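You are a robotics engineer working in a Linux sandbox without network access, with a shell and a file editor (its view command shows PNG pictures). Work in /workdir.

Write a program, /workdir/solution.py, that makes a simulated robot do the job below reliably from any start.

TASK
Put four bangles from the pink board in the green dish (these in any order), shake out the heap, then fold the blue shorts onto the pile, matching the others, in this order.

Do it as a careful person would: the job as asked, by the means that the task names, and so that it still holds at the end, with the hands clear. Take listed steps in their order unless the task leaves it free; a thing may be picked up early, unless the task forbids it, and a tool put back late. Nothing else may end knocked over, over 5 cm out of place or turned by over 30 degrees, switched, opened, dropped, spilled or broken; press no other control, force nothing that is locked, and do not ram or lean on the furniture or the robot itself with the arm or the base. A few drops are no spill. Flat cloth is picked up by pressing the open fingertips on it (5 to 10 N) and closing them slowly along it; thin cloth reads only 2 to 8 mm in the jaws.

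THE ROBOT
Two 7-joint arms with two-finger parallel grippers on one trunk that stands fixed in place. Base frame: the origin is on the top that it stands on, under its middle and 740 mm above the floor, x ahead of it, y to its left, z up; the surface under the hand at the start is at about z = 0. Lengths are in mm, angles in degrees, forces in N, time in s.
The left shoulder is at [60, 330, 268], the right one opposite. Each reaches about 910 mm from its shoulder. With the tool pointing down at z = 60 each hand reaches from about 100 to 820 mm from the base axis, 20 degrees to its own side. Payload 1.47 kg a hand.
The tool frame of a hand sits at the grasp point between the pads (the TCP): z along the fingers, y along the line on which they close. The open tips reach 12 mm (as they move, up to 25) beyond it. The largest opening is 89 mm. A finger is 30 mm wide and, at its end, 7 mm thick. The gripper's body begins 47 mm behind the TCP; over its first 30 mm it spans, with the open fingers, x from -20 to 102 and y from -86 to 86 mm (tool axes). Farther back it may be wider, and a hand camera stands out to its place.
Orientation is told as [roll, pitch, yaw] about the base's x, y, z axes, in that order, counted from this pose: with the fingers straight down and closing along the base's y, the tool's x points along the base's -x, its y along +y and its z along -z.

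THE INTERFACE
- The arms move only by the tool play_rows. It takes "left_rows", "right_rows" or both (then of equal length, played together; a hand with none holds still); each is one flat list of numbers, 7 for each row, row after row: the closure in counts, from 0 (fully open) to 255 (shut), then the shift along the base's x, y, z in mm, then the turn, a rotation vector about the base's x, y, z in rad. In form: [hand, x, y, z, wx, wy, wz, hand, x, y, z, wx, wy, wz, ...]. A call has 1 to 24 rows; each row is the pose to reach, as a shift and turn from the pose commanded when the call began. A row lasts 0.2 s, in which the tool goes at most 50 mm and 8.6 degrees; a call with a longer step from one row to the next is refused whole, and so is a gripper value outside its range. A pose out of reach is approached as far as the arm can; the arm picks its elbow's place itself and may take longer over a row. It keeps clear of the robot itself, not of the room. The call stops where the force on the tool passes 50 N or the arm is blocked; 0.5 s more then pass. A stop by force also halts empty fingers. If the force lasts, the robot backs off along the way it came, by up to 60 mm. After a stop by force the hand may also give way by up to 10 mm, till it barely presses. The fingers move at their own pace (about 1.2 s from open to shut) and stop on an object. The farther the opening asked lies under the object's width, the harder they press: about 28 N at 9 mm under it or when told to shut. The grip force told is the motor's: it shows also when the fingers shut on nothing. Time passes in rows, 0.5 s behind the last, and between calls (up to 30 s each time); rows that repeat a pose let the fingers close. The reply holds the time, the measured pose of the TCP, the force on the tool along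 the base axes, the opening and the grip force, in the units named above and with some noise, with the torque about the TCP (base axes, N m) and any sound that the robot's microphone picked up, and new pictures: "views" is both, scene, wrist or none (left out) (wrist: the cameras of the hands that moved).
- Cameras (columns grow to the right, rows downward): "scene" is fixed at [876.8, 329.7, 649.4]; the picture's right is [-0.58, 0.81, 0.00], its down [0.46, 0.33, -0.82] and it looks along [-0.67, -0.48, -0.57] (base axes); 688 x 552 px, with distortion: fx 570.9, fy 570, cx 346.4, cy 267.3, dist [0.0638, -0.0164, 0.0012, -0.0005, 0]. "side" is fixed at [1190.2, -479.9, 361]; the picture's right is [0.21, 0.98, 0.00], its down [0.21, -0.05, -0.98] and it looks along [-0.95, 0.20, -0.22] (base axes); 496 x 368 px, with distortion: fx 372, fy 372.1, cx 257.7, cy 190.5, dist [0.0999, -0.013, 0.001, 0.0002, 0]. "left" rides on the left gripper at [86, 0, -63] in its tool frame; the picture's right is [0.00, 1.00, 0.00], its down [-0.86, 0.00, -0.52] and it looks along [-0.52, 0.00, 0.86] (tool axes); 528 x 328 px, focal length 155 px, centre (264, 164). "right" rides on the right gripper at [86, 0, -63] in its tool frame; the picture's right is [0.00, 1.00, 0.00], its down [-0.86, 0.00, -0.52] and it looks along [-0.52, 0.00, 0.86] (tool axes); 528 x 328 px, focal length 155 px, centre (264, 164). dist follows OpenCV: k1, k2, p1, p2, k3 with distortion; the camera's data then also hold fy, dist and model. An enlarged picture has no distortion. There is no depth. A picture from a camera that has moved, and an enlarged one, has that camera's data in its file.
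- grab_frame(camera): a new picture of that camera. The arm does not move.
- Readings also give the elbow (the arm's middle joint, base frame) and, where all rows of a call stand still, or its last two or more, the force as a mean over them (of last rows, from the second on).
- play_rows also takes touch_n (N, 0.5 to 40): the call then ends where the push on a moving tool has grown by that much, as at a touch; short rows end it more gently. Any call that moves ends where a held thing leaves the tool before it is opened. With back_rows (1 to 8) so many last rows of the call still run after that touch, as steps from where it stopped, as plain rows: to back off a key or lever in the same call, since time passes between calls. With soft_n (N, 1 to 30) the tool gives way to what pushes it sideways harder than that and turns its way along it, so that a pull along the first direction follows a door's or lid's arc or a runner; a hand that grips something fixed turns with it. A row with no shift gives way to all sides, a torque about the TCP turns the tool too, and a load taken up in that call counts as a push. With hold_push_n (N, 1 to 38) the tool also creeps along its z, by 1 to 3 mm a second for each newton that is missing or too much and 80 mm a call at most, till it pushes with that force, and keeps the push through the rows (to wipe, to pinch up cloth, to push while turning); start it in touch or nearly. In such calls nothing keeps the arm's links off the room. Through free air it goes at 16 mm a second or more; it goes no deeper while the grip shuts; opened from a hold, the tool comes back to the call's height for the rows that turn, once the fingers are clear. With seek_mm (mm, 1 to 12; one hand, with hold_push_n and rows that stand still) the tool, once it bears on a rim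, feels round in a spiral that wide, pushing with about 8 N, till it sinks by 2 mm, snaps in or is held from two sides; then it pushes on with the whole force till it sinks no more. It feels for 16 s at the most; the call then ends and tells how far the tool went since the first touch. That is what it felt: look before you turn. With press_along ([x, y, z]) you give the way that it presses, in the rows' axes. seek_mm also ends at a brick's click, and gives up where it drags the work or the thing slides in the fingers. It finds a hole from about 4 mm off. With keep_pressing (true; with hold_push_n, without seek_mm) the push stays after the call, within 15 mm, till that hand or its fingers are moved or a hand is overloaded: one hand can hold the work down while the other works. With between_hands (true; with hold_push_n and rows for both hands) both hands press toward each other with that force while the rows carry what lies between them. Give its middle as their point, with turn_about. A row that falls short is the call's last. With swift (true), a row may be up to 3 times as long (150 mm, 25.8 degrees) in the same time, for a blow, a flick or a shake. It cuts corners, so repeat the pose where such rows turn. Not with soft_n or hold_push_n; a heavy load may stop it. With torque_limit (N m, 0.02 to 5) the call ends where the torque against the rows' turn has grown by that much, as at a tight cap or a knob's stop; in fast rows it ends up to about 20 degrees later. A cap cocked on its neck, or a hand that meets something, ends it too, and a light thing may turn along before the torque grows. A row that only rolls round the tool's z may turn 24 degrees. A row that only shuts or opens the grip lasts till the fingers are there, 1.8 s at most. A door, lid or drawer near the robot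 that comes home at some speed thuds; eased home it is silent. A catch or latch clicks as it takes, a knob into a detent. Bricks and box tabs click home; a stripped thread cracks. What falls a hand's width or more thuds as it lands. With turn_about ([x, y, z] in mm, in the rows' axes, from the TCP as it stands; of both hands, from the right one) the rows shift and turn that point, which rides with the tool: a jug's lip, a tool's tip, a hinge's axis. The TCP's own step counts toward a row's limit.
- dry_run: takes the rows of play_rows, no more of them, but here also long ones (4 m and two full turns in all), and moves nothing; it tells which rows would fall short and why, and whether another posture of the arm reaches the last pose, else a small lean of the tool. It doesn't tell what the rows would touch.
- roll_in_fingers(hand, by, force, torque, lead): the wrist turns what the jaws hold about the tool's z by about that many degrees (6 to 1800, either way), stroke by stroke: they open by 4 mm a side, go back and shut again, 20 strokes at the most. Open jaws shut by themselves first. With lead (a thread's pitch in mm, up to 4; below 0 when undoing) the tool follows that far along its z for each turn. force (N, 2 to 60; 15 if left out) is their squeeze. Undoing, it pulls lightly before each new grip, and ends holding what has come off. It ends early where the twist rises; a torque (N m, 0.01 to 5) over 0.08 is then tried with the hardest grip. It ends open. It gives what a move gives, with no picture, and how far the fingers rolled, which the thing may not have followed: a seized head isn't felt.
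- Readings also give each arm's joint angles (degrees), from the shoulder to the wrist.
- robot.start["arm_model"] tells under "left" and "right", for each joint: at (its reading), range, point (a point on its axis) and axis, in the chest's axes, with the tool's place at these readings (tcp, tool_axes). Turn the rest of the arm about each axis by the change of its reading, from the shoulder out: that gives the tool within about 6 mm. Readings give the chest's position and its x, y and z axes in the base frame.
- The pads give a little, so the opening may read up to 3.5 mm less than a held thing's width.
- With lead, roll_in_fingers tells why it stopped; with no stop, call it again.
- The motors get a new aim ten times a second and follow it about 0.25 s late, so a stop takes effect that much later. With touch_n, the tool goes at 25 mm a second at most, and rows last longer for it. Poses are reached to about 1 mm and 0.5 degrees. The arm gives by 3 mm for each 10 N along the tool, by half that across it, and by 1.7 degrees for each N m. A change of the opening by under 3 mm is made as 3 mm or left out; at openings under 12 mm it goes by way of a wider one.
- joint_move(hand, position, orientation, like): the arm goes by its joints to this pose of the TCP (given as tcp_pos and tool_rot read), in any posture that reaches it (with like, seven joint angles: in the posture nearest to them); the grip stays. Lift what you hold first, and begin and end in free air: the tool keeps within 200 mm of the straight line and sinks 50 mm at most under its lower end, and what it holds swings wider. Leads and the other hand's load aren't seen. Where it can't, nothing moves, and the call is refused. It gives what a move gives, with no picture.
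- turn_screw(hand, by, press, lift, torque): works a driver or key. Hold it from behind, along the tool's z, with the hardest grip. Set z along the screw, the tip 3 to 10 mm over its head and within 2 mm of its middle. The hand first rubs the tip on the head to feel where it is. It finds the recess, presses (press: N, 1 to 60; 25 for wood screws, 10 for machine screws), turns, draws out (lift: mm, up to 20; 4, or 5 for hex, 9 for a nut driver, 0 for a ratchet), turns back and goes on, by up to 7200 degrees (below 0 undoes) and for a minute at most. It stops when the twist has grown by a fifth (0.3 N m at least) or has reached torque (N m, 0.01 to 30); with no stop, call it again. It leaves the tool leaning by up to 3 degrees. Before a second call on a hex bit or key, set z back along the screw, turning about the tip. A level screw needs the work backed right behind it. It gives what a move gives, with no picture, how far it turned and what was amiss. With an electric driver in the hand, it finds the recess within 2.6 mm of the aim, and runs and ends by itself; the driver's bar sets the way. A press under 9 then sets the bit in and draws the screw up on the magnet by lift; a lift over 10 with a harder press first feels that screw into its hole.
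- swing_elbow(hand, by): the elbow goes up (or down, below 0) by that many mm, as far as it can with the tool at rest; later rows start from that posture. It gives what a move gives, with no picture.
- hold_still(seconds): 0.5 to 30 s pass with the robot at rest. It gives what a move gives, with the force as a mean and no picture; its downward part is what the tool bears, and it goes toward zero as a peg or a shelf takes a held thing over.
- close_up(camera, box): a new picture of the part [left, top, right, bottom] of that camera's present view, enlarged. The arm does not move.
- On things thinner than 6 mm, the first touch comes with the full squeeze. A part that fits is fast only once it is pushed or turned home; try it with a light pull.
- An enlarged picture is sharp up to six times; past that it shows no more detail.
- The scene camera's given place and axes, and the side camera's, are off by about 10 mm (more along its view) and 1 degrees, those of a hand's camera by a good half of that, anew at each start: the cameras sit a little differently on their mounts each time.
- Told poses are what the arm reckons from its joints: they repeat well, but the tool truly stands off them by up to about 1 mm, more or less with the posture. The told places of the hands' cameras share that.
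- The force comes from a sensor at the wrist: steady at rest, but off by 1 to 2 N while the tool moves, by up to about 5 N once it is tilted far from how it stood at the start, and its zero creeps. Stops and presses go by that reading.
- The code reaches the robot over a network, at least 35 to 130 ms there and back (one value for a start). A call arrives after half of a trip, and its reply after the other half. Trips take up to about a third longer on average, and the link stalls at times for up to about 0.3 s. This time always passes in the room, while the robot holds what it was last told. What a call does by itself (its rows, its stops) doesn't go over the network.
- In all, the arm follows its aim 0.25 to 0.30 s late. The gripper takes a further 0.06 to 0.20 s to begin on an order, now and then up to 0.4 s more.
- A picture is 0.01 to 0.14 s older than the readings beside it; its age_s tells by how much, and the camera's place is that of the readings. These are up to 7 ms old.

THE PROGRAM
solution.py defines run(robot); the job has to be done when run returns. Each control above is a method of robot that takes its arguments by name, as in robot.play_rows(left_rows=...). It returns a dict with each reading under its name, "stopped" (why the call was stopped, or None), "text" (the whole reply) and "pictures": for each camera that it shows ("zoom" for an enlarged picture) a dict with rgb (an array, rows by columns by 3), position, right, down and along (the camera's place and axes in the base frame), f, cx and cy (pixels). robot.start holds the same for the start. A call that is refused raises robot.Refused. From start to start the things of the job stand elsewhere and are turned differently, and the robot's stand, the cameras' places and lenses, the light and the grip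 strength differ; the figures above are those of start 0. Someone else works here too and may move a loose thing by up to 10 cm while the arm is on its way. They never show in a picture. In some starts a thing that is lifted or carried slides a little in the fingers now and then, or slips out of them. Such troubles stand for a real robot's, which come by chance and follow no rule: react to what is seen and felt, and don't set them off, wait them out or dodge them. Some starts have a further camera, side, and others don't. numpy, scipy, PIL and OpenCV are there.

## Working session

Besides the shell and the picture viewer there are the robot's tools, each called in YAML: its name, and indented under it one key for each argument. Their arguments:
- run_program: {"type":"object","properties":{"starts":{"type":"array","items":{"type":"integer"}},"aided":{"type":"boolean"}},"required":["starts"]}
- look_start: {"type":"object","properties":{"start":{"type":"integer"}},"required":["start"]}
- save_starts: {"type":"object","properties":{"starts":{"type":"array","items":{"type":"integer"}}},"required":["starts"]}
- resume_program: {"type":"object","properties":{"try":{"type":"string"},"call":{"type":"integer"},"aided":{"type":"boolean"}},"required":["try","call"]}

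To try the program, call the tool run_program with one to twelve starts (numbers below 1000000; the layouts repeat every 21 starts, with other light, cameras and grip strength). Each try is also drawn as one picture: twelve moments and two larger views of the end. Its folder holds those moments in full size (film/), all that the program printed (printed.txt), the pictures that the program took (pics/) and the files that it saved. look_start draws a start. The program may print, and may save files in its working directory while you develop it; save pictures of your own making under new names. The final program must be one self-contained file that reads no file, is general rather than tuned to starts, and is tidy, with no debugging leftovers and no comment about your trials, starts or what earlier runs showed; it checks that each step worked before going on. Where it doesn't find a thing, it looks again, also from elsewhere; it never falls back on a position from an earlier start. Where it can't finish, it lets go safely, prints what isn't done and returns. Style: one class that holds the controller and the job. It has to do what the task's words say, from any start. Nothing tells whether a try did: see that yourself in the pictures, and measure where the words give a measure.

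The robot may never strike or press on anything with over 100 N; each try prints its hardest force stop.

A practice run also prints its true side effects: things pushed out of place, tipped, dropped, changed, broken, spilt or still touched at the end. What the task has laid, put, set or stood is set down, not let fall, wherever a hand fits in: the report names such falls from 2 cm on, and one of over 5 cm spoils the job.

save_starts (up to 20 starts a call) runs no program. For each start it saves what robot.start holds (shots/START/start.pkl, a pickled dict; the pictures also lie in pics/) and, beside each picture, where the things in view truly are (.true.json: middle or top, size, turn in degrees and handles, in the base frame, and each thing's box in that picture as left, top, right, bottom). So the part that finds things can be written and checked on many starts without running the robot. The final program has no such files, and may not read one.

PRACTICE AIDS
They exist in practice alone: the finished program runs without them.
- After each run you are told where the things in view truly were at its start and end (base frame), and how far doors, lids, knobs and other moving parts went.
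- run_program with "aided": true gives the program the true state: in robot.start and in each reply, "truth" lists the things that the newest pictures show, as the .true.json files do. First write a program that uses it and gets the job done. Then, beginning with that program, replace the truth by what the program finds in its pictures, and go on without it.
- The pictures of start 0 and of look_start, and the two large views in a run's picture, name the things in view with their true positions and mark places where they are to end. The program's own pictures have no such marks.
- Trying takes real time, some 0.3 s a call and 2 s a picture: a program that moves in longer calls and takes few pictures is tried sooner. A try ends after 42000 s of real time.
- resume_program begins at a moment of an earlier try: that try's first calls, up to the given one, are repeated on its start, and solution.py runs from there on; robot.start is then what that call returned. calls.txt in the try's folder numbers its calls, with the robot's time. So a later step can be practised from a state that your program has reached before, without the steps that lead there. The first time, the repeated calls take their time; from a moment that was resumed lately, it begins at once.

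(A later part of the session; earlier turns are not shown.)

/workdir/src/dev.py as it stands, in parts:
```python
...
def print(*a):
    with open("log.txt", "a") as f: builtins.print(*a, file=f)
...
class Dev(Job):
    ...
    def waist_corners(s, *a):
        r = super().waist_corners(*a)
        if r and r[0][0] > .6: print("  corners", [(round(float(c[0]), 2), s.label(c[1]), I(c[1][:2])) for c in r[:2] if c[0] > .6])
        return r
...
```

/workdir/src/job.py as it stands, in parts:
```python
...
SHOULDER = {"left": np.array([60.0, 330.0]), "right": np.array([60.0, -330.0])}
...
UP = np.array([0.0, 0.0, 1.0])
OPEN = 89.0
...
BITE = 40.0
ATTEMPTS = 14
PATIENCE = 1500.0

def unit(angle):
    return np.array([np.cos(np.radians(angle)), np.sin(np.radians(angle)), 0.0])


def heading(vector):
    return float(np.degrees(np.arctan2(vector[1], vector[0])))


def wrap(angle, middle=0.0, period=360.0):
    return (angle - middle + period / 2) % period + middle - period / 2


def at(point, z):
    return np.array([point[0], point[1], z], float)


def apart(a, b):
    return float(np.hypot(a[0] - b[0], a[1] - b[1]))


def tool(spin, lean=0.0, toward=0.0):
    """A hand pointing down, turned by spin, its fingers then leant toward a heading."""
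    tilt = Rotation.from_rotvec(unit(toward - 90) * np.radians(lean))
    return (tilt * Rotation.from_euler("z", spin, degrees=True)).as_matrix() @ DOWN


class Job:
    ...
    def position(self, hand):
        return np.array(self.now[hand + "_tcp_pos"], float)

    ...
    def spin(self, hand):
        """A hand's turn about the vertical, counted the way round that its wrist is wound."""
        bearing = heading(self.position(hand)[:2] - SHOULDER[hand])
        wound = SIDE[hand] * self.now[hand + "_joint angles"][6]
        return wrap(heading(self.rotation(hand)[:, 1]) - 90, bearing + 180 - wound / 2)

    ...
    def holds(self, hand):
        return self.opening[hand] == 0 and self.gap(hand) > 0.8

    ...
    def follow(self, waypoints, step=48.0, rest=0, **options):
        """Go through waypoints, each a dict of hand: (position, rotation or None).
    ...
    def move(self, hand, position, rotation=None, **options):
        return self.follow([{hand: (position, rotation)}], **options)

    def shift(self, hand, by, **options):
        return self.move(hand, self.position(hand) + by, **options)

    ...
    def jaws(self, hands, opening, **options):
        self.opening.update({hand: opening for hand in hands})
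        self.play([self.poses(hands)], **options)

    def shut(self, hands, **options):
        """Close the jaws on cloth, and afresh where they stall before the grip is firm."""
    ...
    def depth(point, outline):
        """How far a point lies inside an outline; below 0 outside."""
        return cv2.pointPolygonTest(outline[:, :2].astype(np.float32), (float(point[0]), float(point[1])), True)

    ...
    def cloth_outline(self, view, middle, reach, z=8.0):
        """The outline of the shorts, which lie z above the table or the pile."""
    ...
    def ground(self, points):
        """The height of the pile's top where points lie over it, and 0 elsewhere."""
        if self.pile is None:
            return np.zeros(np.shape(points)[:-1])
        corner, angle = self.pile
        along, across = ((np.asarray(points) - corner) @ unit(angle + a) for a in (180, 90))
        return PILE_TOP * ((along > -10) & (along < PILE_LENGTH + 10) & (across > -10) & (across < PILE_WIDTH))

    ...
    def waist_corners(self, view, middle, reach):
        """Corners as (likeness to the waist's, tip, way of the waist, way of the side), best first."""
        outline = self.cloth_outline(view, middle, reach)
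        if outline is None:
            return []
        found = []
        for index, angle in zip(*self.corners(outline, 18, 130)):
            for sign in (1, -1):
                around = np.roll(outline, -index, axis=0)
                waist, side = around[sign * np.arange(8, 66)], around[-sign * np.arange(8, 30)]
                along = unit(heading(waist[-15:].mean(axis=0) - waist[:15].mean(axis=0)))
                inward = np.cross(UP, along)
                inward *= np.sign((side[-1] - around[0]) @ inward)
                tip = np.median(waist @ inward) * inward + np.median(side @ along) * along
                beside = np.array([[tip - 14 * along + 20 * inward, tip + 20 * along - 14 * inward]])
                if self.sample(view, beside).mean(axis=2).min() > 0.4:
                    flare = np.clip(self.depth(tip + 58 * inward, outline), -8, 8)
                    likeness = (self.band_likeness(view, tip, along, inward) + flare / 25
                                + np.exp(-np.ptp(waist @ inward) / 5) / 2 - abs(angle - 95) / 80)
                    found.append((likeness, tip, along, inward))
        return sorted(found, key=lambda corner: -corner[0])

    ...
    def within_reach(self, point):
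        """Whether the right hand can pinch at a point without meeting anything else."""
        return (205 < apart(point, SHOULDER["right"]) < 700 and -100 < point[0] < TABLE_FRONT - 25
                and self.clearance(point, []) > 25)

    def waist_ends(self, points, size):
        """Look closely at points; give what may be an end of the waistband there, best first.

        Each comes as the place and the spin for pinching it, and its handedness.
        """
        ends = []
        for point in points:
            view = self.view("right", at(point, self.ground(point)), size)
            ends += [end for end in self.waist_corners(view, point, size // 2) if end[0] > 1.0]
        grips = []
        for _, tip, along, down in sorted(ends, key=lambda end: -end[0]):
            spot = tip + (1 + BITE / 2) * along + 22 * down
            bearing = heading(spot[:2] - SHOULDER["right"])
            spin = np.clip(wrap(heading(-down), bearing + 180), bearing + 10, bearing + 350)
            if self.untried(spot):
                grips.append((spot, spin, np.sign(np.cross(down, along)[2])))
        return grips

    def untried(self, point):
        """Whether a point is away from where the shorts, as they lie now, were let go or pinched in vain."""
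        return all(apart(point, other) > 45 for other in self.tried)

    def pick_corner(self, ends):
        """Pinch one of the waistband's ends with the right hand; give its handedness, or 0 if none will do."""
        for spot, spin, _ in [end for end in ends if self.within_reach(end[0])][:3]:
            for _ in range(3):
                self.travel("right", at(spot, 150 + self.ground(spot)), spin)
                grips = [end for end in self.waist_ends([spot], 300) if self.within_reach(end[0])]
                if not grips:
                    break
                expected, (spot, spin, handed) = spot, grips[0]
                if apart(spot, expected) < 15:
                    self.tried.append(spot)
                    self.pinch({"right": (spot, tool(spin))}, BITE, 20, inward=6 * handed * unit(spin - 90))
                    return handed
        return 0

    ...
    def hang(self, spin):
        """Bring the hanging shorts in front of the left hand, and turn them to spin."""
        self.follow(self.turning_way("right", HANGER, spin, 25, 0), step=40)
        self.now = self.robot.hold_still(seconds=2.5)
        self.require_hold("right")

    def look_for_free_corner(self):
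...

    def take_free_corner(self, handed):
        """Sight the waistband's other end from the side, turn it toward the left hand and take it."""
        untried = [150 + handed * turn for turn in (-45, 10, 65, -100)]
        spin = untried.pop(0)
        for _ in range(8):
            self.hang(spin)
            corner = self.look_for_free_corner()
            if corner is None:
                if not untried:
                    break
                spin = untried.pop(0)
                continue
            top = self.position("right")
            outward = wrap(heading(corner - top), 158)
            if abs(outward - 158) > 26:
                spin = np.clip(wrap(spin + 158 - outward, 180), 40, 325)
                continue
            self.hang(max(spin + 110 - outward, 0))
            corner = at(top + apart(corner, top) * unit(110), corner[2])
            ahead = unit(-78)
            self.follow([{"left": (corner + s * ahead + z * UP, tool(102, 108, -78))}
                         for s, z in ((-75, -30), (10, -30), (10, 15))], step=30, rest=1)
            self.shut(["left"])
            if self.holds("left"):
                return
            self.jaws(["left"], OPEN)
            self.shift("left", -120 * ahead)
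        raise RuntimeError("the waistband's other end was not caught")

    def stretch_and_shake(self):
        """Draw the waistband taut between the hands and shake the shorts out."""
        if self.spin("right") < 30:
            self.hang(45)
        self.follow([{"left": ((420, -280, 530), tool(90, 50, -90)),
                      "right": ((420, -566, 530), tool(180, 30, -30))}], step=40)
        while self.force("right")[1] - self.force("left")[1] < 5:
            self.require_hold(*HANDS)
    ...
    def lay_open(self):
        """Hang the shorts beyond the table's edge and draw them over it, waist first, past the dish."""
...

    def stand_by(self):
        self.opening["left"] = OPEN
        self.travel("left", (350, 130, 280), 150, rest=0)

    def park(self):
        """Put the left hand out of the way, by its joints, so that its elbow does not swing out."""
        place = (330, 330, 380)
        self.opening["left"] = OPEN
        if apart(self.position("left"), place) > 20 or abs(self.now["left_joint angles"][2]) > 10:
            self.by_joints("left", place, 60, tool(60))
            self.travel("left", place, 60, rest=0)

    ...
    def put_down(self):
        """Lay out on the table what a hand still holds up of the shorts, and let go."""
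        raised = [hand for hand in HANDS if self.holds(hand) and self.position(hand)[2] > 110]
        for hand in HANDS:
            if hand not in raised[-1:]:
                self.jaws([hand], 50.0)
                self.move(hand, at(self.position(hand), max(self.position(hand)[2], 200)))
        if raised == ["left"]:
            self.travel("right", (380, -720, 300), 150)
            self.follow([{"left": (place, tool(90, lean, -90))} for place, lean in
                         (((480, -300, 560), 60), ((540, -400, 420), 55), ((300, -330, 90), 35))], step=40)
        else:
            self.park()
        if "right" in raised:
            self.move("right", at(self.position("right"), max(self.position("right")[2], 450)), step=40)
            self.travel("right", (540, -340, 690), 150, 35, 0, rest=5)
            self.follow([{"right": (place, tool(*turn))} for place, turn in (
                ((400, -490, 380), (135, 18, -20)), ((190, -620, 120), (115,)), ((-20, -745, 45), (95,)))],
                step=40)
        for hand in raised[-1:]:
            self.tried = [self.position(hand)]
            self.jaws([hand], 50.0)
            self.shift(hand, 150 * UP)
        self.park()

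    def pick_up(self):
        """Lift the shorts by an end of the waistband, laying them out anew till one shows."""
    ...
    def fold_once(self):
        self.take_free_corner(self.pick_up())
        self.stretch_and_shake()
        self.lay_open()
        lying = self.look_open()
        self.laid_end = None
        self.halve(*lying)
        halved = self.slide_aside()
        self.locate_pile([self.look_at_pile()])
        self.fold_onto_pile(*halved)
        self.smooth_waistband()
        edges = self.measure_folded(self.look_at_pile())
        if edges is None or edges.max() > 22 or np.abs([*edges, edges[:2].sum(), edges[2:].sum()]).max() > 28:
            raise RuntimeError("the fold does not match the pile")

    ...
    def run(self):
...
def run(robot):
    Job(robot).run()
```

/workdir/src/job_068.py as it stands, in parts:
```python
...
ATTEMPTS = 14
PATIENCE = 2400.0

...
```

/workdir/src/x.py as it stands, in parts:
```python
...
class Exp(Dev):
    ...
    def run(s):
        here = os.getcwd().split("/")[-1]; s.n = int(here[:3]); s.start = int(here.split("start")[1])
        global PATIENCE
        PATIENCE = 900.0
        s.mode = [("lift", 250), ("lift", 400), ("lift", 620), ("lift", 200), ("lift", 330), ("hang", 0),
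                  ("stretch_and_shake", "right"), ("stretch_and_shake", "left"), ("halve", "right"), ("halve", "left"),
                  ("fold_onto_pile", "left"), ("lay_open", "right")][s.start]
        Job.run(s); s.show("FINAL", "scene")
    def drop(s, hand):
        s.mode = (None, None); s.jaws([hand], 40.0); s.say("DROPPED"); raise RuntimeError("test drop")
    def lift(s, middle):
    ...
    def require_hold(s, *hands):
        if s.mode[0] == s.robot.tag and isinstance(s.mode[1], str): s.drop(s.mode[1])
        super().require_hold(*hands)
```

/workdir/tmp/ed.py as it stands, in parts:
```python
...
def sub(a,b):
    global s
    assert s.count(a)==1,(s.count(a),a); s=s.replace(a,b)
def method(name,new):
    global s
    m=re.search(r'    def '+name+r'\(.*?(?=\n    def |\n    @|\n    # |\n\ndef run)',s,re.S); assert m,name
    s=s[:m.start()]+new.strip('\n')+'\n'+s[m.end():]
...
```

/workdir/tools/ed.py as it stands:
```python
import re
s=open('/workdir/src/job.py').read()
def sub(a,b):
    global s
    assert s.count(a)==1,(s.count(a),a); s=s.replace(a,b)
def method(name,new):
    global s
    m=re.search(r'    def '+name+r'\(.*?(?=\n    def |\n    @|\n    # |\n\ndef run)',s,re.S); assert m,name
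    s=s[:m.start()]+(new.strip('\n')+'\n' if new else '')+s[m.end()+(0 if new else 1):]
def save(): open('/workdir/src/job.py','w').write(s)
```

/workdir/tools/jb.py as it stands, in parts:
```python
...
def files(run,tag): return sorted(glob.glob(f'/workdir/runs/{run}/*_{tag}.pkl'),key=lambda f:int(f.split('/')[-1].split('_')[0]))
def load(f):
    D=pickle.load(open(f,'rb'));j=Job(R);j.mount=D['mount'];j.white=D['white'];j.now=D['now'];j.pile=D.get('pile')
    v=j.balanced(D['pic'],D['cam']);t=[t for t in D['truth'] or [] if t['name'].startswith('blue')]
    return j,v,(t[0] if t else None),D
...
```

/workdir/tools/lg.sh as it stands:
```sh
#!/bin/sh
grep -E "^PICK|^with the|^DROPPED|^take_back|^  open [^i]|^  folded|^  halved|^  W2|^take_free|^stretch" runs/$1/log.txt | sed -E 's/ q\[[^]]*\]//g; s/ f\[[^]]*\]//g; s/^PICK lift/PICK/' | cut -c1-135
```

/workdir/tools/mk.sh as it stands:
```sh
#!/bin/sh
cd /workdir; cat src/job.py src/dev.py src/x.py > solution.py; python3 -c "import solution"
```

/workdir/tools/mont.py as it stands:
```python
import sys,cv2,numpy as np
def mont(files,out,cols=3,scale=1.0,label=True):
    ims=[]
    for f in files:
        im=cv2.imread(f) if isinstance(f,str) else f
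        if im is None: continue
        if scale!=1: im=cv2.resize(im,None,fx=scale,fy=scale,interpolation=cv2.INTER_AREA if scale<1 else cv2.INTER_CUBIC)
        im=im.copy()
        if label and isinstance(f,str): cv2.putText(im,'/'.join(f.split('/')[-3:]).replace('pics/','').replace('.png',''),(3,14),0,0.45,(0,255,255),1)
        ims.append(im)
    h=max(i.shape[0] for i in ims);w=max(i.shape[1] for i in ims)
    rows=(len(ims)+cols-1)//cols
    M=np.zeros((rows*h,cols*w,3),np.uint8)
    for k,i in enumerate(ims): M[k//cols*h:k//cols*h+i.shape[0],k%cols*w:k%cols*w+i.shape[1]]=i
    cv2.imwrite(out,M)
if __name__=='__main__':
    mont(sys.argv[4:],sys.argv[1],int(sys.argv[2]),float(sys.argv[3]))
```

```bash
cd /workdir; for s in 0 5 6 7 8 9 10 11; do echo "== $s"; grep -E "^  corners|^PICK|^pick_corner|^with the|^DROPPED|^slide " runs/071_start$s/log.txt | sed -E 's/ q\[[^]]*\]//g; s/ f\[[^]]*\]//g; s/\| l.*//; s/^PICK lift/PICK/' | cut -c1-110 | awk '/^DROPPED/{f=1} f' | tr '\n' ';' | sed 's/pick_corner #[0-9]* /pc /g; s/  corners//g; s/;PICK/ PICK/g' | sed 's/\(PICK[^;]*\);/\1\n/g'; echo; done
```

```text
== 0
DROPPED #120 t=127 ;with the shorts: test drop;pc t=137 ;pc t=141  PICK W81 [310, -646, 31] 8.7
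pc t=182 ;pc t=186  PICK H21 [470, -561, 28] 2.8
 [(0.83, 'H118', [23, -644])];pc t=265 ;pc t=270  PICK H24 [463, -340, 29] 2.8
pc t=308 ;pc t=312  PICK W154 [478, -443, 28] 2.3
 [(2.03, 'W10', [358, -391])]; [(1.35, 'W13', [243, -742]), (0.67, 'W114', [281, -623])]; [(1.22, 'W13', [243, -742])]; [(1.52, 'W12', [366, -399])];pc t=429  PICK W19 [339, -413, 29] 8.5
with the shorts: the waistband's other end was not caught; [(0.78, 'W8', [-43, -738])];pc t=645 ; [(0.99, 'W8', [-43, -738])];pc t=649  PICK H7 [457, -371, 30] 2.8
 [(0.67, 'W71', [292, -385])];pc t=699 ; [(0.67, 'W71', [293, -386])];pc t=704  PICK H91 [469, -421, 29] 4.4
 [(1.97, 'W0', [353, -704])]; [(2.09, 'W1', [355, -703]), (1.04, 'H16', [396, -524])];pc t=760  PICK W29 [338, -679, 29] 8.7
with the shorts: the hands do not hold the waistband's ends; [(2.04, 'W106', [-5, -633]), (0.64, 'W97', [-14, -639])]; [(1.22, 'W49', [-27, -685])];pc t=825 ; [(2.02, 'W105', [-5, -634])]; [(1.21, 'W48', [-28, -687])];pc t=835  PICK H17 [465, -484, 29] 2.8
with the shorts: no end of the waistband shows;
== 5
DROPPED #125 t=148 ;with the shorts: test drop;pc t=159 ;pc t=167  PICK W93 [428, -295, 32] 6.6
 [(0.68, 'W114', [-44, -764])]; [(1.07, 'W121', [-51, -764])];pc t=208 ; [(0.78, 'W115', [-44, -764])]; [(0.78, 'W117', [-46, -765])];pc t=212  PICK H17 [389, -464, 27] 3.5
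 [(1.29, 'W20', [494, -359])];pc t=317 ; [(1.29, 'W21', [494, -358])];pc t=330  PICK W18 [480, -386, 30] 3.5
pc t=457 ;pc t=462  PICK H23 [292, -387, 27] 3.9
 [(0.85, 'H112', [23, -639])];pc t=561 ; [(0.68, 'H19', [-43, -734])]; [(0.95, 'H113', [24, -638])];pc t=566  PICK H151 [464, -389, 28] 8.2
pc t=607 ;pc t=612  PICK H12 [339, -367, 28] 7.0
 [(0.64, 'H121', [-11, -636])]; [(0.73, 'H4', [392, -581])];pc t=652 ; [(0.71, 'H4', [392, -581])];pc t=657  PICK W16 [349, -324, 27] 7.4
 [(1.25, 'W144', [10, -579])]; [(1.18, 'W144', [9, -578])]; [(0.88, 'W143', [11, -579])]; [(1.06, 'W146', [11, -574])];pc t=721  PICK W120 [22, -604, 30] 4.3
with the shorts: the waistband's other end was not caught; [(1.04, 'W124', [-53, -780])]; [(0.95, 'W122', [-54, -778])];pc t=800 ; [(0.85, 'W20', [-9, -643]), (0.78, 'W123', [-53, -779])]; [(1.05, 'W123', [-53, -779])];pc t=804  PICK H16 [423, -581, 28] 8.2
with the shorts: stopped in row 13 (right hand): the held thing left the tool; the commanded pose is now the m; [(0.7, 'W10', [-6, -663]), (0.68, 'W78', [-14, -741])]; [(1.5, 'W21', [-4, -645]), (1.09, 'W22', [-1, -643])]; [(1.28, 'W21', [-4, -645]), (0.89, 'W23', [-1, -643])]; [(1.25, 'W21', [-4, -645]), (1.19, 'W22', [-1, -643])]; [(1.45, 'W23', [-1, -643]), (0.91, 'W24', [2, -640])];pc t=849  PICK W14 [18, -667, 29] 7.4
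with the shorts: the waistband's other end was not caught;
== 6
DROPPED #138 t=166 ;with the shorts: test drop; [(1.02, 'W22', [357, -454])]; [(0.62, 'W131', [422, -172])]; [(0.65, 'W19', [354, -445])];pc t=192 ; [(1.09, 'W23', [357, -455])]; [(0.78, 'W19', [353, -445])];pc t=204  PICK W13 [383, -441, 28] 7.2
pc t=240 ; [(0.67, 'W29', [-55, -766])];pc t=244  PICK H86 [431, -517, 30] 5.6
 [(1.07, 'H34', [76, -788])]; [(1.09, 'H32', [80, -787])];pc t=302  PICK H15 [64, -763, 30] 4.3
with the shorts: the waistband's other end was not caught; [(1.44, 'W36', [438, -355])]; [(1.46, 'W36', [438, -354])];pc t=390 ; [(1.45, 'W36', [438, -354])]; [(1.44, 'W36', [438, -354])]; [(0.73, 'W35', [437, -353])];pc t=406  PICK W23 [416, -368, 30] 7.9
 [(1.14, 'W102', [4, -619])]; [(1.32, 'W14', [80, -453]), (1.24, 'W124', [32, -563])]; [(1.06, 'W23', [74, -445])]; [(0.87, 'W41', [76, -492])];pc t=454 ;slide #423 t=468 ; [(1.4, 'W94', [10, -703])]; [(1.37, 'W9', [75, -525]), (1.31, 'W119', [30, -639])]; [(1.0, 'W103', [13, -695]), (0.65, 'W17', [65, -528])]; [(1.53, 'W5', [76, -530])]; [(0.91, 'W17', [65, -527])]; [(1.83, 'W17', [69, -520]), (1.07, 'W29', [-19, -772])]; [(1.37, 'W111', [15, -687]), (1.01, 'W16', [66, -528])]; [(1.84, 'W11', [74, -523])];pc t=490  PICK H19 [404, -418, 28] 2.9
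 [(0.63, 'H140', [9, -618])];pc t=530 ; [(0.62, 'W5', [250, -396])];pc t=536  PICK H103 [429, -469, 30] 4.9
pc t=576 ;pc t=580  PICK H14 [393, -468, 32] 5.9
 [(1.61, 'W66', [331, -719])]; [(1.38, 'W67', [331, -720])];pc t=633  PICK W42 [308, -703, 28] 7.9
with the shorts: stopped in row 6 (right hand): the held thing left the tool; the commanded pose is now the me; [(0.76, 'H106', [349, -588])]; [(0.78, 'W61', [302, -332])];pc t=676 ; [(0.97, 'W62', [301, -332])];pc t=688  PICK W71 [386, -238, 30] 6.5
pc t=730 ;pc t=736  PICK H31 [362, -490, 31] 4.9
 [(0.74, 'H151', [13, -638])]; [(1.38, 'W100', [426, -503])]; [(1.03, 'W102', [429, -504])];pc t=791  PICK W79 [399, -507, 28] 5.2
with the shorts: the waistband's other end was not caught;pc t=870 ;pc t=875  PICK H10 [334, -542, 31] 2.3
with the shorts: no end of the waistband shows;
== 7
DROPPED #133 t=168 ;with the shorts: test drop; [(1.03, 'W120', [58, -621]), (0.64, 'W14', [-49, -743])];pc t=199 ; [(0.72, 'W12', [-48, -743])];pc t=204  PICK H119 [483, -527, 28] 6.8
 [(1.69, 'W12', [342, -289])]; [(1.6, 'W12', [333, -293])];pc t=261  PICK W26 [325, -323, 29] 8.0
with the shorts: the hands do not hold the waistband's ends;pc t=387 ;pc t=392  PICK H69 [424, -534, 29] 2.4
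 [(1.39, 'W18', [414, -435])]; [(1.25, 'W19', [413, -433])];pc t=460 ; [(1.43, 'W18', [413, -435])]; [(0.97, 'W19', [414, -433])];pc t=473  PICK W26 [402, -464, 30] 8.8
pc t=514 ; [(1.97, 'W3', [307, -674])]; [(1.38, 'W175', [135, -726])]; [(1.84, 'W4', [303, -678]), (1.43, 'W40', [4, -760])]; [(1.41, 'W172', [132, -727])];pc t=546  PICK H114 [291, -402, 28] 10.0
pc t=588 ;pc t=593  PICK H15 [373, -496, 29] 3.2
 [(1.71, 'H71', [2, -648]), (0.76, 'H58', [-12, -656])]; [(0.61, 'H203', [78, -540])]; [(0.79, 'W6', [490, -577])]; [(0.81, 'W6', [490, -577])];pc t=643 ; [(1.7, 'H71', [2, -648]), (0.9, 'H58', [-11, -656])]; [(0.82, 'W6', [490, -577])];pc t=652  PICK H13 [453, -530, 30] 6.0
 [(0.64, 'W154', [-12, -625])]; [(1.0, 'W8', [261, -702])]; [(0.83, 'W10', [262, -704])];pc t=715 ; [(0.61, 'W127', [-17, -652])]; [(1.0, 'W7', [261, -701])];pc t=720  PICK H48 [325, -430, 33] 2.8
 [(0.97, 'W80', [-41, -645])];pc t=760 ;pc t=765  PICK H8 [435, -573, 29] 2.8
 [(1.5, 'W121', [447, -554])];pc t=832 ; [(0.86, 'H133', [18, -633])]; [(1.53, 'W120', [447, -553])];pc t=848  PICK W25 [440, -451, 29] 4.8
 [(1.08, 'H84', [246, -307])];pc t=890 ; [(1.02, 'H85', [246, -308])];pc t=896  PICK H67 [380, -378, 27] 3.6
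with the shorts: no end of the waistband shows;
== 8
DROPPED #163 t=239 ;with the shorts: test drop;pc t=266 ;pc t=275  PICK H60 [494, -445, 31] 8.8
 [(0.7, 'W200', [-16, -645])]; [(0.66, 'W129', [53, -517])];pc t=316 ; [(0.77, 'W210', [-26, -649]), (0.67, 'W198', [-15, -642])];pc t=323  PICK H24 [281, -541, 28] 2.4
pc t=366 ;pc t=371  PICK W89 [468, -461, 28] 4.4
 [(1.52, 'W25', [-3, -831])]; [(1.44, 'W26', [-4, -831])]; [(1.12, 'H106', [328, -569])]; [(1.46, 'W18', [8, -830])];pc t=427  PICK W11 [19, -803, 29] 9.2
slide #446 t=658 ;
== 9
DROPPED #189 t=288 ;with the shorts: test drop; [(0.96, 'H220', [-84, -788])]; [(1.43, 'W25', [286, -525])];pc t=326 ; [(1.05, 'H220', [-84, -786])]; [(1.29, 'W25', [286, -525])]; [(0.64, 'W34', [293, -538])]; [(1.27, 'H218', [-81, -785])];pc t=348  PICK W13 [257, -540, 30] 2.9
 [(0.76, 'H99', [413, -428])];pc t=428 ; [(0.77, 'H100', [412, -429])];pc t=434  PICK H23 [421, -345, 28] 10.8
 [(1.05, 'W57', [460, -470]), (0.98, 'W25', [499, -398])]; [(0.95, 'W20', [499, -405])];pc t=480 ; [(0.68, 'H97', [3, -652])]; [(1.05, 'W58', [459, -471])]; [(0.96, 'W20', [499, -404])];pc t=490  PICK W30 [458, -403, 30] 7.9
 [(0.83, 'H70', [404, -588]), (0.78, 'H81', [412, -581])];pc t=530 ; [(0.8, 'H70', [405, -588]), (0.76, 'H81', [412, -581])]; [(0.61, 'H125', [415, -526])];pc t=535  PICK H15 [412, -351, 28] 3.5
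 [(0.99, 'H215', [183, -760])];pc t=604 ; [(0.78, 'H215', [183, -760])];pc t=609  PICK W4 [465, -376, 27] 2.4
pc t=658 ;pc t=664  PICK H16 [332, -322, 31] 4.0
pc t=724 ; [(0.67, 'W60', [357, -506])];pc t=729  PICK W19 [419, -516, 28] 6.4
 [(0.79, 'W26', [-74, -750])];pc t=782 ; [(0.84, 'W25', [-74, -749])]; [(0.62, 'W25', [-74, -751])];pc t=785  PICK H84 [311, -510, 34] 6.4
pc t=844 ;pc t=848  PICK H13 [368, -477, 26] 5.5
with the shorts: no end of the waistband shows;
== 10
DROPPED #203 t=302 ;with the shorts: test drop;pc t=329 ; [(0.67, 'W24', [199, -692])];pc t=334  PICK H5 [201, -566, 30] 8.8
pc t=383 ;pc t=387  PICK W86 [480, -516, 29] 5.3
pc t=428 ;pc t=435  PICK H23 [338, -364, 28] 3.2
pc t=485 ;pc t=490  PICK W98 [366, -345, 30] 6.5
pc t=532 ;pc t=536  PICK H77 [471, -600, 27] 3.6
pc t=579 ;pc t=584  PICK H21 [425, -404, 28] 4.4
pc t=648 ;pc t=654  PICK W25 [460, -410, 28] 4.8
pc t=703 ;pc t=710  PICK H62 [381, -383, 27] 2.4
 [(1.13, 'W12', [371, -649])]; [(0.63, 'H173', [229, -741])];pc t=776 ; [(0.6, 'W12', [371, -649])]; [(0.65, 'W12', [371, -649])];pc t=786  PICK W27 [408, -419, 32] 8.0
 [(1.62, 'H162', [186, -318])];pc t=824 ; [(1.52, 'H162', [186, -318])];pc t=830  PICK H30 [370, -368, 28] 8.8
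with the shorts: stopped in row 15 (right hand): the held thing left the tool; the commanded pose is now the m; [(0.61, 'W54', [381, -589])]; [(0.93, 'H7', [289, -754])];pc t=859 ; [(0.68, 'W55', [382, -588])]; [(1.17, 'H6', [290, -754])]; [(1.28, 'H7', [289, -754])];pc t=876  PICK H26 [301, -726, 33] 9.5
with the shorts: the shorts do not lie open;
== 11
DROPPED #132 t=173 ;with the shorts: test drop; [(1.28, 'W6', [355, -244])]; [(1.38, 'W6', [354, -244])];pc t=202 ; [(1.34, 'W6', [354, -245])]; [(1.35, 'W6', [355, -244])];pc t=221  PICK W25 [449, -113, 37] 5.3
 [(0.84, 'W121', [18, -643])]; [(0.61, 'H41', [447, -379])];pc t=265 ; [(0.85, 'W121', [19, -643])]; [(0.65, 'H40', [447, -380])];pc t=271  PICK H9 [422, -398, 29] 2.4
 [(1.5, 'W17', [212, -366])]; [(0.84, 'W12', [443, -344])];pc t=313 ; [(1.48, 'W17', [212, -366])]; [(0.74, 'W11', [442, -343])]; [(0.65, 'W12', [442, -343])];pc t=318  PICK W11 [432, -361, 27] 4.1
pc t=362 ; [(0.71, 'W120', [5, -629])];pc t=366  PICK H19 [419, -397, 28] 7.7
pc t=405 ;pc t=410  PICK W26 [454, -397, 29] 8.4
 [(0.61, 'H39', [358, -375])];pc t=453 ;pc t=458  PICK H22 [357, -313, 28] 4.3
 [(1.24, 'H87', [-1, -640])]; [(1.21, 'H87', [0, -640])]; [(1.38, 'W17', [232, -413])]; [(1.39, 'W18', [232, -413])];pc t=516 ;slide #518 t=527 ;pc t=532  PICK H16 [471, -537, 31] 4.3
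 [(0.86, 'W185', [16, -618])]; [(1.16, 'H16', [364, -720])]; [(1.81, 'W123', [-19, -688])]; [(1.11, 'H15', [364, -719])];pc t=588  PICK H19 [336, -708, 28] 7.9
with the shorts: the waistband's other end was not caught; [(0.87, 'W3', [195, -365])];pc t=672 ; [(0.86, 'W3', [195, -365])];pc t=677  PICK H35 [478, -451, 29] 4.3
 [(0.84, 'W112', [-7, -660])];pc t=718 ;pc t=724  PICK H70 [345, -440, 28] 6.5
 [(0.64, 'W60', [-32, -647])];pc t=764 ; [(0.61, 'W59', [-32, -647])];pc t=769  PICK H30 [467, -472, 29] 7.9
pc t=808 ;pc t=813  PICK H84 [380, -331, 25] 3.6
pc t=873 ;pc t=878  PICK H53 [470, -460, 29] 2.9
with the shorts: no end of the waistband shows;
```

```bash
cd /workdir; cat tools/jb.py; cat > tmp/e2.py <<'E'
import sys;sys.path[:0]=['/workdir/tools']
from jb import *
for s in (0,5,6,7,8,9,10,11):
    for f in files(f'071_start{s}','pick_corner'):
        D=pickle.load(open(f,'rb'))
        if D['pic']['f']<170: continue
        j,v,t,_=load(f)
        if t is None: continue
        p=at(j.position('right'),0)
        C=np.array(t['own_corners']);dw=min(apart(p,c) for c in C[2:])
        E=j.waist_corners(v,p,150);o=j.cloth_outline(v,p,150)
        G=[(round(float(l),1),int(apart(tip+21*a+22*d,p)),int(np.sign(np.cross(d,a)[2])),int(wrap(heading(-d)-j.spin('right')))) for l,tip,a,d in E]
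        print(s,int(j.now['time']),'dw',int(dw),'depth',None if o is None else int(j.depth(p,o)),[g for g in G if g[0]>1 or g[1]<40])
E
python3 tmp/e2.py
```

```text
import sys,glob,pickle,cv2,numpy as np
sys.path[:0]=['/workdir/tools','/workdir/src']
from mont import mont
import job as J
from job import *
class R: start={}; Refused=KeyError
def files(run,tag): return sorted(glob.glob(f'/workdir/runs/{run}/*_{tag}.pkl'),key=lambda f:int(f.split('/')[-1].split('_')[0]))
def load(f):
    D=pickle.load(open(f,'rb'));j=Job(R);j.mount=D['mount'];j.white=D['white'];j.now=D['now'];j.pile=D.get('pile')
    v=j.balanced(D['pic'],D['cam']);t=[t for t in D['truth'] or [] if t['name'].startswith('blue')]
    return j,v,(t[0] if t else None),D
def show(im,txt='',gain=None):
    im=im[...,::-1];im=np.clip(im*(gain or 230/np.percentile(im,99)),0,255).astype('u1').copy();cv2.putText(im,txt,(3,12),0,.4,(0,255,255));return im
def I(a): return np.round(np.array(a,float)).astype(int).tolist()
0 115 dw 20 depth 19 [(2.0, 1, 1, -2), (-0.8, 15, -1, 38)]
0 417 dw 21 depth 14 [(1.6, 8, 1, -11), (-0.3, 11, -1, 80)]
0 752 dw 30 depth 20 [(2.1, 1, -1, 2), (0.3, 2, 1, -76)]
0 822 dw 85 depth 17 []
0 824 dw 71 depth 18 []
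0 832 dw 85 depth 19 []
0 835 dw 71 depth 19 []
5 127 dw 21 depth 18 [(1.9, 2, 1, -3), (0.1, 11, -1, 50)]
5 316 dw 12 depth 11 [(-0.5, 9, -1, 9), (-1.8, 13, 1, -94)]
5 330 dw 11 depth 12 [(-0.6, 9, -1, 9), (-1.6, 12, 1, -94)]
5 705 dw 121 depth 24 [(1.2, 3, -1, 0), (0.3, 31, -1, -29), (-0.2, 10, 1, -9)]
5 840 dw 11 depth 19 [(1.4, 3, -1, 0), (0.9, 1, 1, -98)]
6 122 dw 21 depth 20 [(1.8, 0, 1, -3), (-1.5, 13, -1, 40)]
6 191 dw 15 depth 16 [(0.7, 4, 1, -9), (-0.3, 7, -1, 103)]
6 204 dw 14 depth 15 [(0.8, 5, 1, -9), (-0.3, 8, -1, 101)]
6 293 dw 241 depth 20 [(1.0, 5, 1, 0), (-0.9, 9, -1, 32)]
6 389 dw 23 depth 19 [(0.4, 1, -1, 3), (-0.5, 21, -1, 26), (-0.9, 4, 1, -68), (-1.1, 19, 1, -21)]
6 390 dw 23 depth 20 [(0.6, 0, -1, 4), (-0.3, 18, -1, 26), (-1.0, 3, 1, -69), (-1.2, 17, 1, -24)]
6 404 dw 23 depth 19 [(0.4, 1, -1, 3), (-0.3, 20, -1, 26), (-1.0, 4, 1, -68), (-1.0, 18, 1, -23)]
6 405 dw 23 depth 19 [(0.6, 1, -1, 4), (-0.4, 20, -1, 27), (-0.9, 4, 1, -68), (-1.0, 18, 1, -22)]
6 450 dw 106 depth 19 []
6 454 dw 78 depth 18 []
6 477 dw 21 depth 21 [(0.8, 4, -1, 12), (-0.5, 5, 1, -73)]
6 480 dw 122 depth 22 [(1.6, 135, -1, 1)]
6 482 dw 26 depth 25 [(0.8, 8, -1, 14), (-0.7, 8, 1, -73)]
6 485 dw 100 depth 18 [(1.8, 90, -1, 19), (1.1, 141, 1, 0)]
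6 487 dw 13 depth 12 [(1.3, 139, 1, -14), (1.0, 9, -1, -2), (-0.6, 11, 1, -84)]
6 490 dw 130 depth 21 [(1.9, 135, -1, 6)]
6 625 dw 39 depth 23 [(1.4, 0, 1, -1), (-0.7, 2, -1, 59)]
6 782 dw 77 depth 22 [(1.1, 1, -1, 0), (-1.1, 1, 1, -97)]
7 124 dw 23 depth 23 [(1.4, 3, 1, -4), (-0.7, 3, -1, 60)]
7 199 dw 130 depth 20 []
7 253 dw 18 depth 12 [(1.6, 7, -1, 2), (-0.5, 10, 1, -81)]
7 459 dw 31 depth 15 [(-0.7, 6, 1, -73), (-0.8, 6, -1, -16), (-0.9, 8, 1, -94)]
7 460 dw 30 depth 12 [(-0.2, 8, -1, 0), (-0.8, 6, 1, -75), (-1.1, 7, -1, -21), (-1.1, 11, 1, -97)]
7 473 dw 32 depth 15 [(0.0, 7, -1, 2), (-0.5, 5, 1, -73), (-0.7, 6, -1, -17), (-0.8, 8, 1, -95)]
7 524 dw 27 depth 21 [(1.4, 136, -1, -2), (-1.3, 11, -1, 32)]
7 535 dw 155 depth 20 [(1.8, 133, 1, -8), (1.4, 134, -1, -8)]
7 546 dw 27 depth 21 [(1.4, 136, -1, 1), (-1.7, 12, -1, 37)]
7 643 dw 352 depth 21 []
7 652 dw 351 depth 22 []
7 715 dw 23 depth 18 [(0.8, 2, 1, 0), (-0.3, 2, -1, 75)]
7 832 dw 103 depth 21 [(0.4, 28, -1, 18), (-0.5, 27, 1, -65)]
7 848 dw 101 depth 19 [(0.1, 30, -1, 19), (-0.6, 29, 1, -65)]
8 120 dw 21 depth 18 [(2.1, 2, 1, -3), (-0.8, 15, -1, 30)]
8 419 dw 10 depth 13 [(1.4, 8, -1, 3), (-0.5, 10, 1, -72), (-1.2, 39, -1, -74)]
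9 121 dw 22 depth 19 [(1.9, 1, 1, -2), (-0.5, 8, -1, 53)]
9 325 dw 9 depth 18 []
9 341 dw 9 depth 18 []
9 347 dw 400 depth 18 [(1.3, 2, 1, 0), (-0.3, 1, -1, 72)]
9 480 dw 41 depth 24 [(0.9, 35, 1, -1)]
9 490 dw 41 depth 24 [(0.9, 35, 1, -1), (-1.5, 39, -1, 120)]
10 114 dw 23 depth 21 [(1.7, 0, 1, -3), (-1.0, 2, -1, 80)]
10 775 dw 23 depth 19 [(0.6, 1, -1, 1), (0.4, 3, 1, -70)]
10 868 dw 109 depth 20 [(1.3, 0, -1, 2), (-0.1, 7, 1, -22)]
11 116 dw 23 depth 20 [(2.1, 1, 1, -2), (-0.1, 8, -1, 52)]
11 200 dw 27 depth 28 [(0.1, 4, 1, -10), (-1.0, 11, -1, 47), (-1.0, 16, -1, 88), (-1.7, 18, 1, 2)]
11 202 dw 27 depth 28 [(0.3, 4, 1, -8), (-0.6, 11, -1, 45), (-1.1, 16, -1, 88), (-1.6, 18, 1, 2)]
11 219 dw 28 depth 28 [(-0.7, 12, -1, 45), (-1.0, 17, -1, 88), (-1.6, 19, 1, 1)]
11 221 dw 26 depth 27 [(-0.8, 10, -1, 47), (-1.0, 15, -1, 89), (-1.7, 16, 1, 1)]
11 508 dw 12 depth 24 [(0.5, 7, 1, 1), (-0.9, 11, -1, 68)]
11 511 dw 12 depth 24 [(0.5, 7, 1, -2), (-0.8, 10, -1, 65)]
11 515 dw 336 depth 20 []
11 580 dw 130 depth 20 [(1.1, 1, 1, 0), (0.4, 1, -1, 80)]
```

```bash
cd /workdir; for d in runs/05[12]_* runs/06[2348]_* runs/071_*; do [ -f $d/log.txt ] && awk -v d=$d '/^pick_up/{s="";on=1} on&&/^  W2/{s=s ($2=="False"?"n":"W")} on&&/^  shut.*\| l/{match($0,/g[0-9.-]+\//); g=substr($0,RSTART+1,RLENGTH-2); if(g+0<0.8)s=s "0"; else s=s "+"} /^take_free_corner/{if(s ~ /0/)print d, s; on=0}' $d/log.txt; done
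```

```text
runs/063_start12 WW0WW+
runs/063_start7 nW0WW++
runs/071_start0 W0WW0W0W0W0W0W0
```

```bash
cd /workdir; cat > tmp/ed72.py <<'E'
import sys;sys.path[:0]=['/workdir/tools']
import ed
from ed import sub,method,save
sub('''"""Corners as (likeness to the waist's, tip, way of the waist, way of the side), best first."""''',
    '''"""Corners as (likeness to the waist's, tip, way of the waist, way of the side)."""''')
sub("return sorted(found, key=lambda corner: -corner[0])","return found")
method('waist_ends','''
    def waist_ends(self, points, size, sighted=0):
        """Look closely at points; give what may be an end of the waistband there, best first.

        Each comes as the place and the spin for pinching it, and its handedness. A corner needs
        less likeness where an end of the handedness sighted was seen before.
        """
        ends = []
        for point in points:
            view = self.view("right", at(point, self.ground(point)), size)
            for likeness, tip, along, down in self.waist_corners(view, point, size // 2):
                spot = tip + (1 + BITE / 2) * along + 22 * down
                bearing = heading(spot[:2] - SHOULDER["right"])
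                spin = np.clip(wrap(heading(-down), bearing + 180), bearing + 10, bearing + 350)
                handed = np.sign(np.cross(down, along)[2])
                if handed == sighted and apart(spot, point) < 15:
                    likeness += 1.6
                if likeness > 1.0 and self.untried(spot):
                    ends.append((likeness, spot, spin, handed))
        return [end[1:] for end in sorted(ends, key=lambda end: -end[0])]
''')
sub("for spot, spin, _ in [end for end in ends if self.within_reach(end[0])][:3]:","for spot, spin, handed in [end for end in ends if self.within_reach(end[0])][:3]:")
sub("self.waist_ends([spot], 300) if","self.waist_ends([spot], 300, handed) if")
method('take_free_corner','''
    def take_free_corner(self, handed):
        """Sight the waistband's other end from the side, turn it toward the left hand and take it.

        After a miss the hand reaches deeper, and allows for the cloth lagging behind the turn.
        """
        spins = [150 + handed * turn for turn in (-45, 10, 65, -100)]
        spin, misses = spins.pop(0), 0
        for _ in range(8):
            self.hang(spin)
            corner = self.look_for_free_corner()
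            if corner is None:
                if not spins:
                    break
                spin = spins.pop(0)
                continue
            top = self.position("right")
            outward = wrap(heading(corner - top), 158)
            if abs(outward - 158) > 26:
                spin = np.clip(wrap(spin + 158 - outward, 180), 40, 325)
                continue
            self.hang(max(spin + 110 - outward, 0))
            corner = at(top + apart(corner, top) * unit(110 + 12 * misses), corner[2])
            ahead, reach = unit(-78), 10 + 6 * misses
            self.follow([{"left": (corner + s * ahead + z * UP, tool(102, 108, -78))}
                         for s, z in ((-75, -30), (reach, -30), (reach, 15))], step=30, rest=1)
            self.shut(["left"])
            if self.holds("left"):
                return
            self.jaws(["left"], OPEN)
            self.shift("left", -120 * ahead)
            misses += 1
            if misses > 3:
                break
        raise RuntimeError("the waistband's other end was not caught")
''')
sub('''    def stand_by(self):''','''    def spread_out(self, handed):
        """Shake out the hanging shorts and lay them open; a corner that the left hand loses is taken anew."""
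        for retries in (2, 1, 0):
            self.take_free_corner(handed)
            try:
                self.stretch_and_shake()
                return self.lay_open()
            except self.troubles as trouble:
                if not (retries and self.holds("right")):
                    raise
                print("with the waistband:", trouble)
            self.let_go("left")
            self.park()

    def let_go(self, hand):
        self.jaws([hand], 50.0)
        self.move(hand, at(self.position(hand), max(self.position(hand)[2], 200)))

    def stand_by(self):''')
sub('''                self.jaws([hand], 50.0)
                self.move(hand, at(self.position(hand), max(self.position(hand)[2], 200)))
        if raised''','''                self.let_go(hand)
        if raised''')
sub('''        self.take_free_corner(self.pick_up())
        self.stretch_and_shake()
        self.lay_open()
''','''        self.spread_out(self.pick_up())
''')
sub("PATIENCE = 1500.0","PATIENCE = 2400.0")
save()
E
python3 tmp/ed72.py && python3 -m pyflakes src/job.py; awk 'length>115' src/job.py | wc -l; diff src/job_071.py src/job.py | head -150; cat tools/mk.sh
```

```text
0
37c37
< PATIENCE = 1500.0
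---
> PATIENCE = 2400.0
495c495
<         """Corners as (likeness to the waist's, tip, way of the waist, way of the side), best first."""
---
>         """Corners as (likeness to the waist's, tip, way of the waist, way of the side)."""
514c514
<         return sorted(found, key=lambda corner: -corner[0])
---
>         return found
801c801
<     def waist_ends(self, points, size):
---
>     def waist_ends(self, points, size, sighted=0):
804c804,805
<         Each comes as the place and the spin for pinching it, and its handedness.
---
>         Each comes as the place and the spin for pinching it, and its handedness. A corner needs
>         less likeness where an end of the handedness sighted was seen before.
809,817c810,819
<             ends += [end for end in self.waist_corners(view, point, size // 2) if end[0] > 1.0]
<         grips = []
<         for _, tip, along, down in sorted(ends, key=lambda end: -end[0]):
<             spot = tip + (1 + BITE / 2) * along + 22 * down
<             bearing = heading(spot[:2] - SHOULDER["right"])
<             spin = np.clip(wrap(heading(-down), bearing + 180), bearing + 10, bearing + 350)
<             if self.untried(spot):
<                 grips.append((spot, spin, np.sign(np.cross(down, along)[2])))
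<         return grips
---
>             for likeness, tip, along, down in self.waist_corners(view, point, size // 2):
>                 spot = tip + (1 + BITE / 2) * along + 22 * down
>                 bearing = heading(spot[:2] - SHOULDER["right"])
>                 spin = np.clip(wrap(heading(-down), bearing + 180), bearing + 10, bearing + 350)
>                 handed = np.sign(np.cross(down, along)[2])
>                 if handed == sighted and apart(spot, point) < 15:
>                     likeness += 1.6
>                 if likeness > 1.0 and self.untried(spot):
>                     ends.append((likeness, spot, spin, handed))
>         return [end[1:] for end in sorted(ends, key=lambda end: -end[0])]
825c827
<         for spot, spin, _ in [end for end in ends if self.within_reach(end[0])][:3]:
---
>         for spot, spin, handed in [end for end in ends if self.within_reach(end[0])][:3]:
828c830
<                 grips = [end for end in self.waist_ends([spot], 300) if self.within_reach(end[0])]
---
>                 grips = [end for end in self.waist_ends([spot], 300, handed) if self.within_reach(end[0])]
914,916c916,921
<         """Sight the waistband's other end from the side, turn it toward the left hand and take it."""
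<         untried = [150 + handed * turn for turn in (-45, 10, 65, -100)]
<         spin = untried.pop(0)
---
>         """Sight the waistband's other end from the side, turn it toward the left hand and take it.
> 
>         After a miss the hand reaches deeper, and allows for the cloth lagging behind the turn.
>         """
>         spins = [150 + handed * turn for turn in (-45, 10, 65, -100)]
>         spin, misses = spins.pop(0), 0
921c926
<                 if not untried:
---
>                 if not spins:
923c928
<                 spin = untried.pop(0)
---
>                 spin = spins.pop(0)
931,932c936,937
<             corner = at(top + apart(corner, top) * unit(110), corner[2])
<             ahead = unit(-78)
---
>             corner = at(top + apart(corner, top) * unit(110 + 12 * misses), corner[2])
>             ahead, reach = unit(-78), 10 + 6 * misses
934c939
<                          for s, z in ((-75, -30), (10, -30), (10, 15))], step=30, rest=1)
---
>                          for s, z in ((-75, -30), (reach, -30), (reach, 15))], step=30, rest=1)
939a945,947
>             misses += 1
>             if misses > 3:
>                 break
988a997,1014
>     def spread_out(self, handed):
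>         """Shake out the hanging shorts and lay them open; a corner that the left hand loses is taken anew."""
>         for retries in (2, 1, 0):
>             self.take_free_corner(handed)
>             try:
>                 self.stretch_and_shake()
>                 return self.lay_open()
>             except self.troubles as trouble:
>                 if not (retries and self.holds("right")):
>                     raise
>                 print("with the waistband:", trouble)
>             self.let_go("left")
>             self.park()
> 
>     def let_go(self, hand):
>         self.jaws([hand], 50.0)
>         self.move(hand, at(self.position(hand), max(self.position(hand)[2], 200)))
> 
1118,1119c1144
<                 self.jaws([hand], 50.0)
<                 self.move(hand, at(self.position(hand), max(self.position(hand)[2], 200)))
---
>                 self.let_go(hand)
1171,1173c1196
<         self.take_free_corner(self.pick_up())
<         self.stretch_and_shake()
<         self.lay_open()
---
>         self.spread_out(self.pick_up())
#!/bin/sh
cd /workdir; cat src/job.py src/dev.py src/x.py > solution.py; python3 -c "import solution"
python3.13: No module named pyflakes
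```

```bash
cd /workdir; cp src/job.py src/job_072.py; python3 - <<'E'
s=open('src/dev.py').read()
s=s.replace("""        r = super().waist_corners(*a)
""","""        r = sorted(super().waist_corners(*a), key=lambda c: -c[0])
""")
open('src/dev.py','w').write(s)
x=open('src/x.py').read()
a=x.index("        s.mode = [(");b=x.index("        Job.run(s)")
x=x[:a]+'''        s.mode = {12: ("stretch_and_shake", "left", 1), 13: ("stretch_and_shake", "left", 2), 14: ("lay_open", "left", 1), 15: ("lay_open", "left", 2),
                  16: ("lay_open", "right", 1), 17: ("hang", 0, 0), 18: ("stretch_and_shake", "right", 1), 19: ("lay_open", "right", 2),
                  20: ("halve", "right", 2), 1: ("halve", "left", 2), 2: ("fold_onto_pile", "right", 2), 3: ("halve", "right", 1)}[s.start]
        s.checks = 0
'''+x[b:]
x=x.replace("s.mode = (None, None);","s.mode = (None, None, 0);")
x=x.replace("""isinstance(s.mode[1], str): s.drop(s.mode[1])""","""isinstance(s.mode[1], str):
            s.checks += 1
            if s.checks == s.mode[2]: s.drop(s.mode[1])""")
open('src/x.py','w').write(x)
E
tail -28 src/x.py; sh tools/mk.sh
```

```text
    def close_gap(s, p, r, gap):
        print("  gap", gap, I(p)); super().close_gap(p, r, gap)
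    def run(s):
        here = os.getcwd().split("/")[-1]; s.n = int(here[:3]); s.start = int(here.split("start")[1])
        global PATIENCE
        PATIENCE = 900.0
        s.mode = {12: ("stretch_and_shake", "left", 1), 13: ("stretch_and_shake", "left", 2), 14: ("lay_open", "left", 1), 15: ("lay_open", "left", 2),
                  16: ("lay_open", "right", 1), 17: ("hang", 0, 0), 18: ("stretch_and_shake", "right", 1), 19: ("lay_open", "right", 2),
                  20: ("halve", "right", 2), 1: ("halve", "left", 2), 2: ("fold_onto_pile", "right", 2), 3: ("halve", "right", 1)}[s.start]
        s.checks = 0
        Job.run(s); s.show("FINAL", "scene")
    def drop(s, hand):
        s.mode = (None, None, 0); s.jaws([hand], 40.0); s.say("DROPPED"); raise RuntimeError("test drop")
    def lift(s, middle):
        if s.mode[0] == "lift":
            s.tried = []
            above = at(SHOULDER["right"], 620); above += np.clip(apart(middle, above), 350, 430) * unit(heading(middle[:2] - SHOULDER["right"]))
            s.shift("right", 125 * UP + 30 * unit(heading(middle - s.position("right"))))
            p = s.position("right"); s.move("right", p + (above - p) * (s.mode[1] - p[2]) / (620 - p[2]), step=40); s.drop("right")
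        super().lift(middle)
    def hang(s, spin):
        super().hang(spin)
        if s.mode[0] == "hang": s.drop("right")
    def require_hold(s, *hands):
        if s.mode[0] == s.robot.tag and isinstance(s.mode[1], str):
            s.checks += 1
            if s.checks == s.mode[2]: s.drop(s.mode[1])
        super().require_hold(*hands)
```

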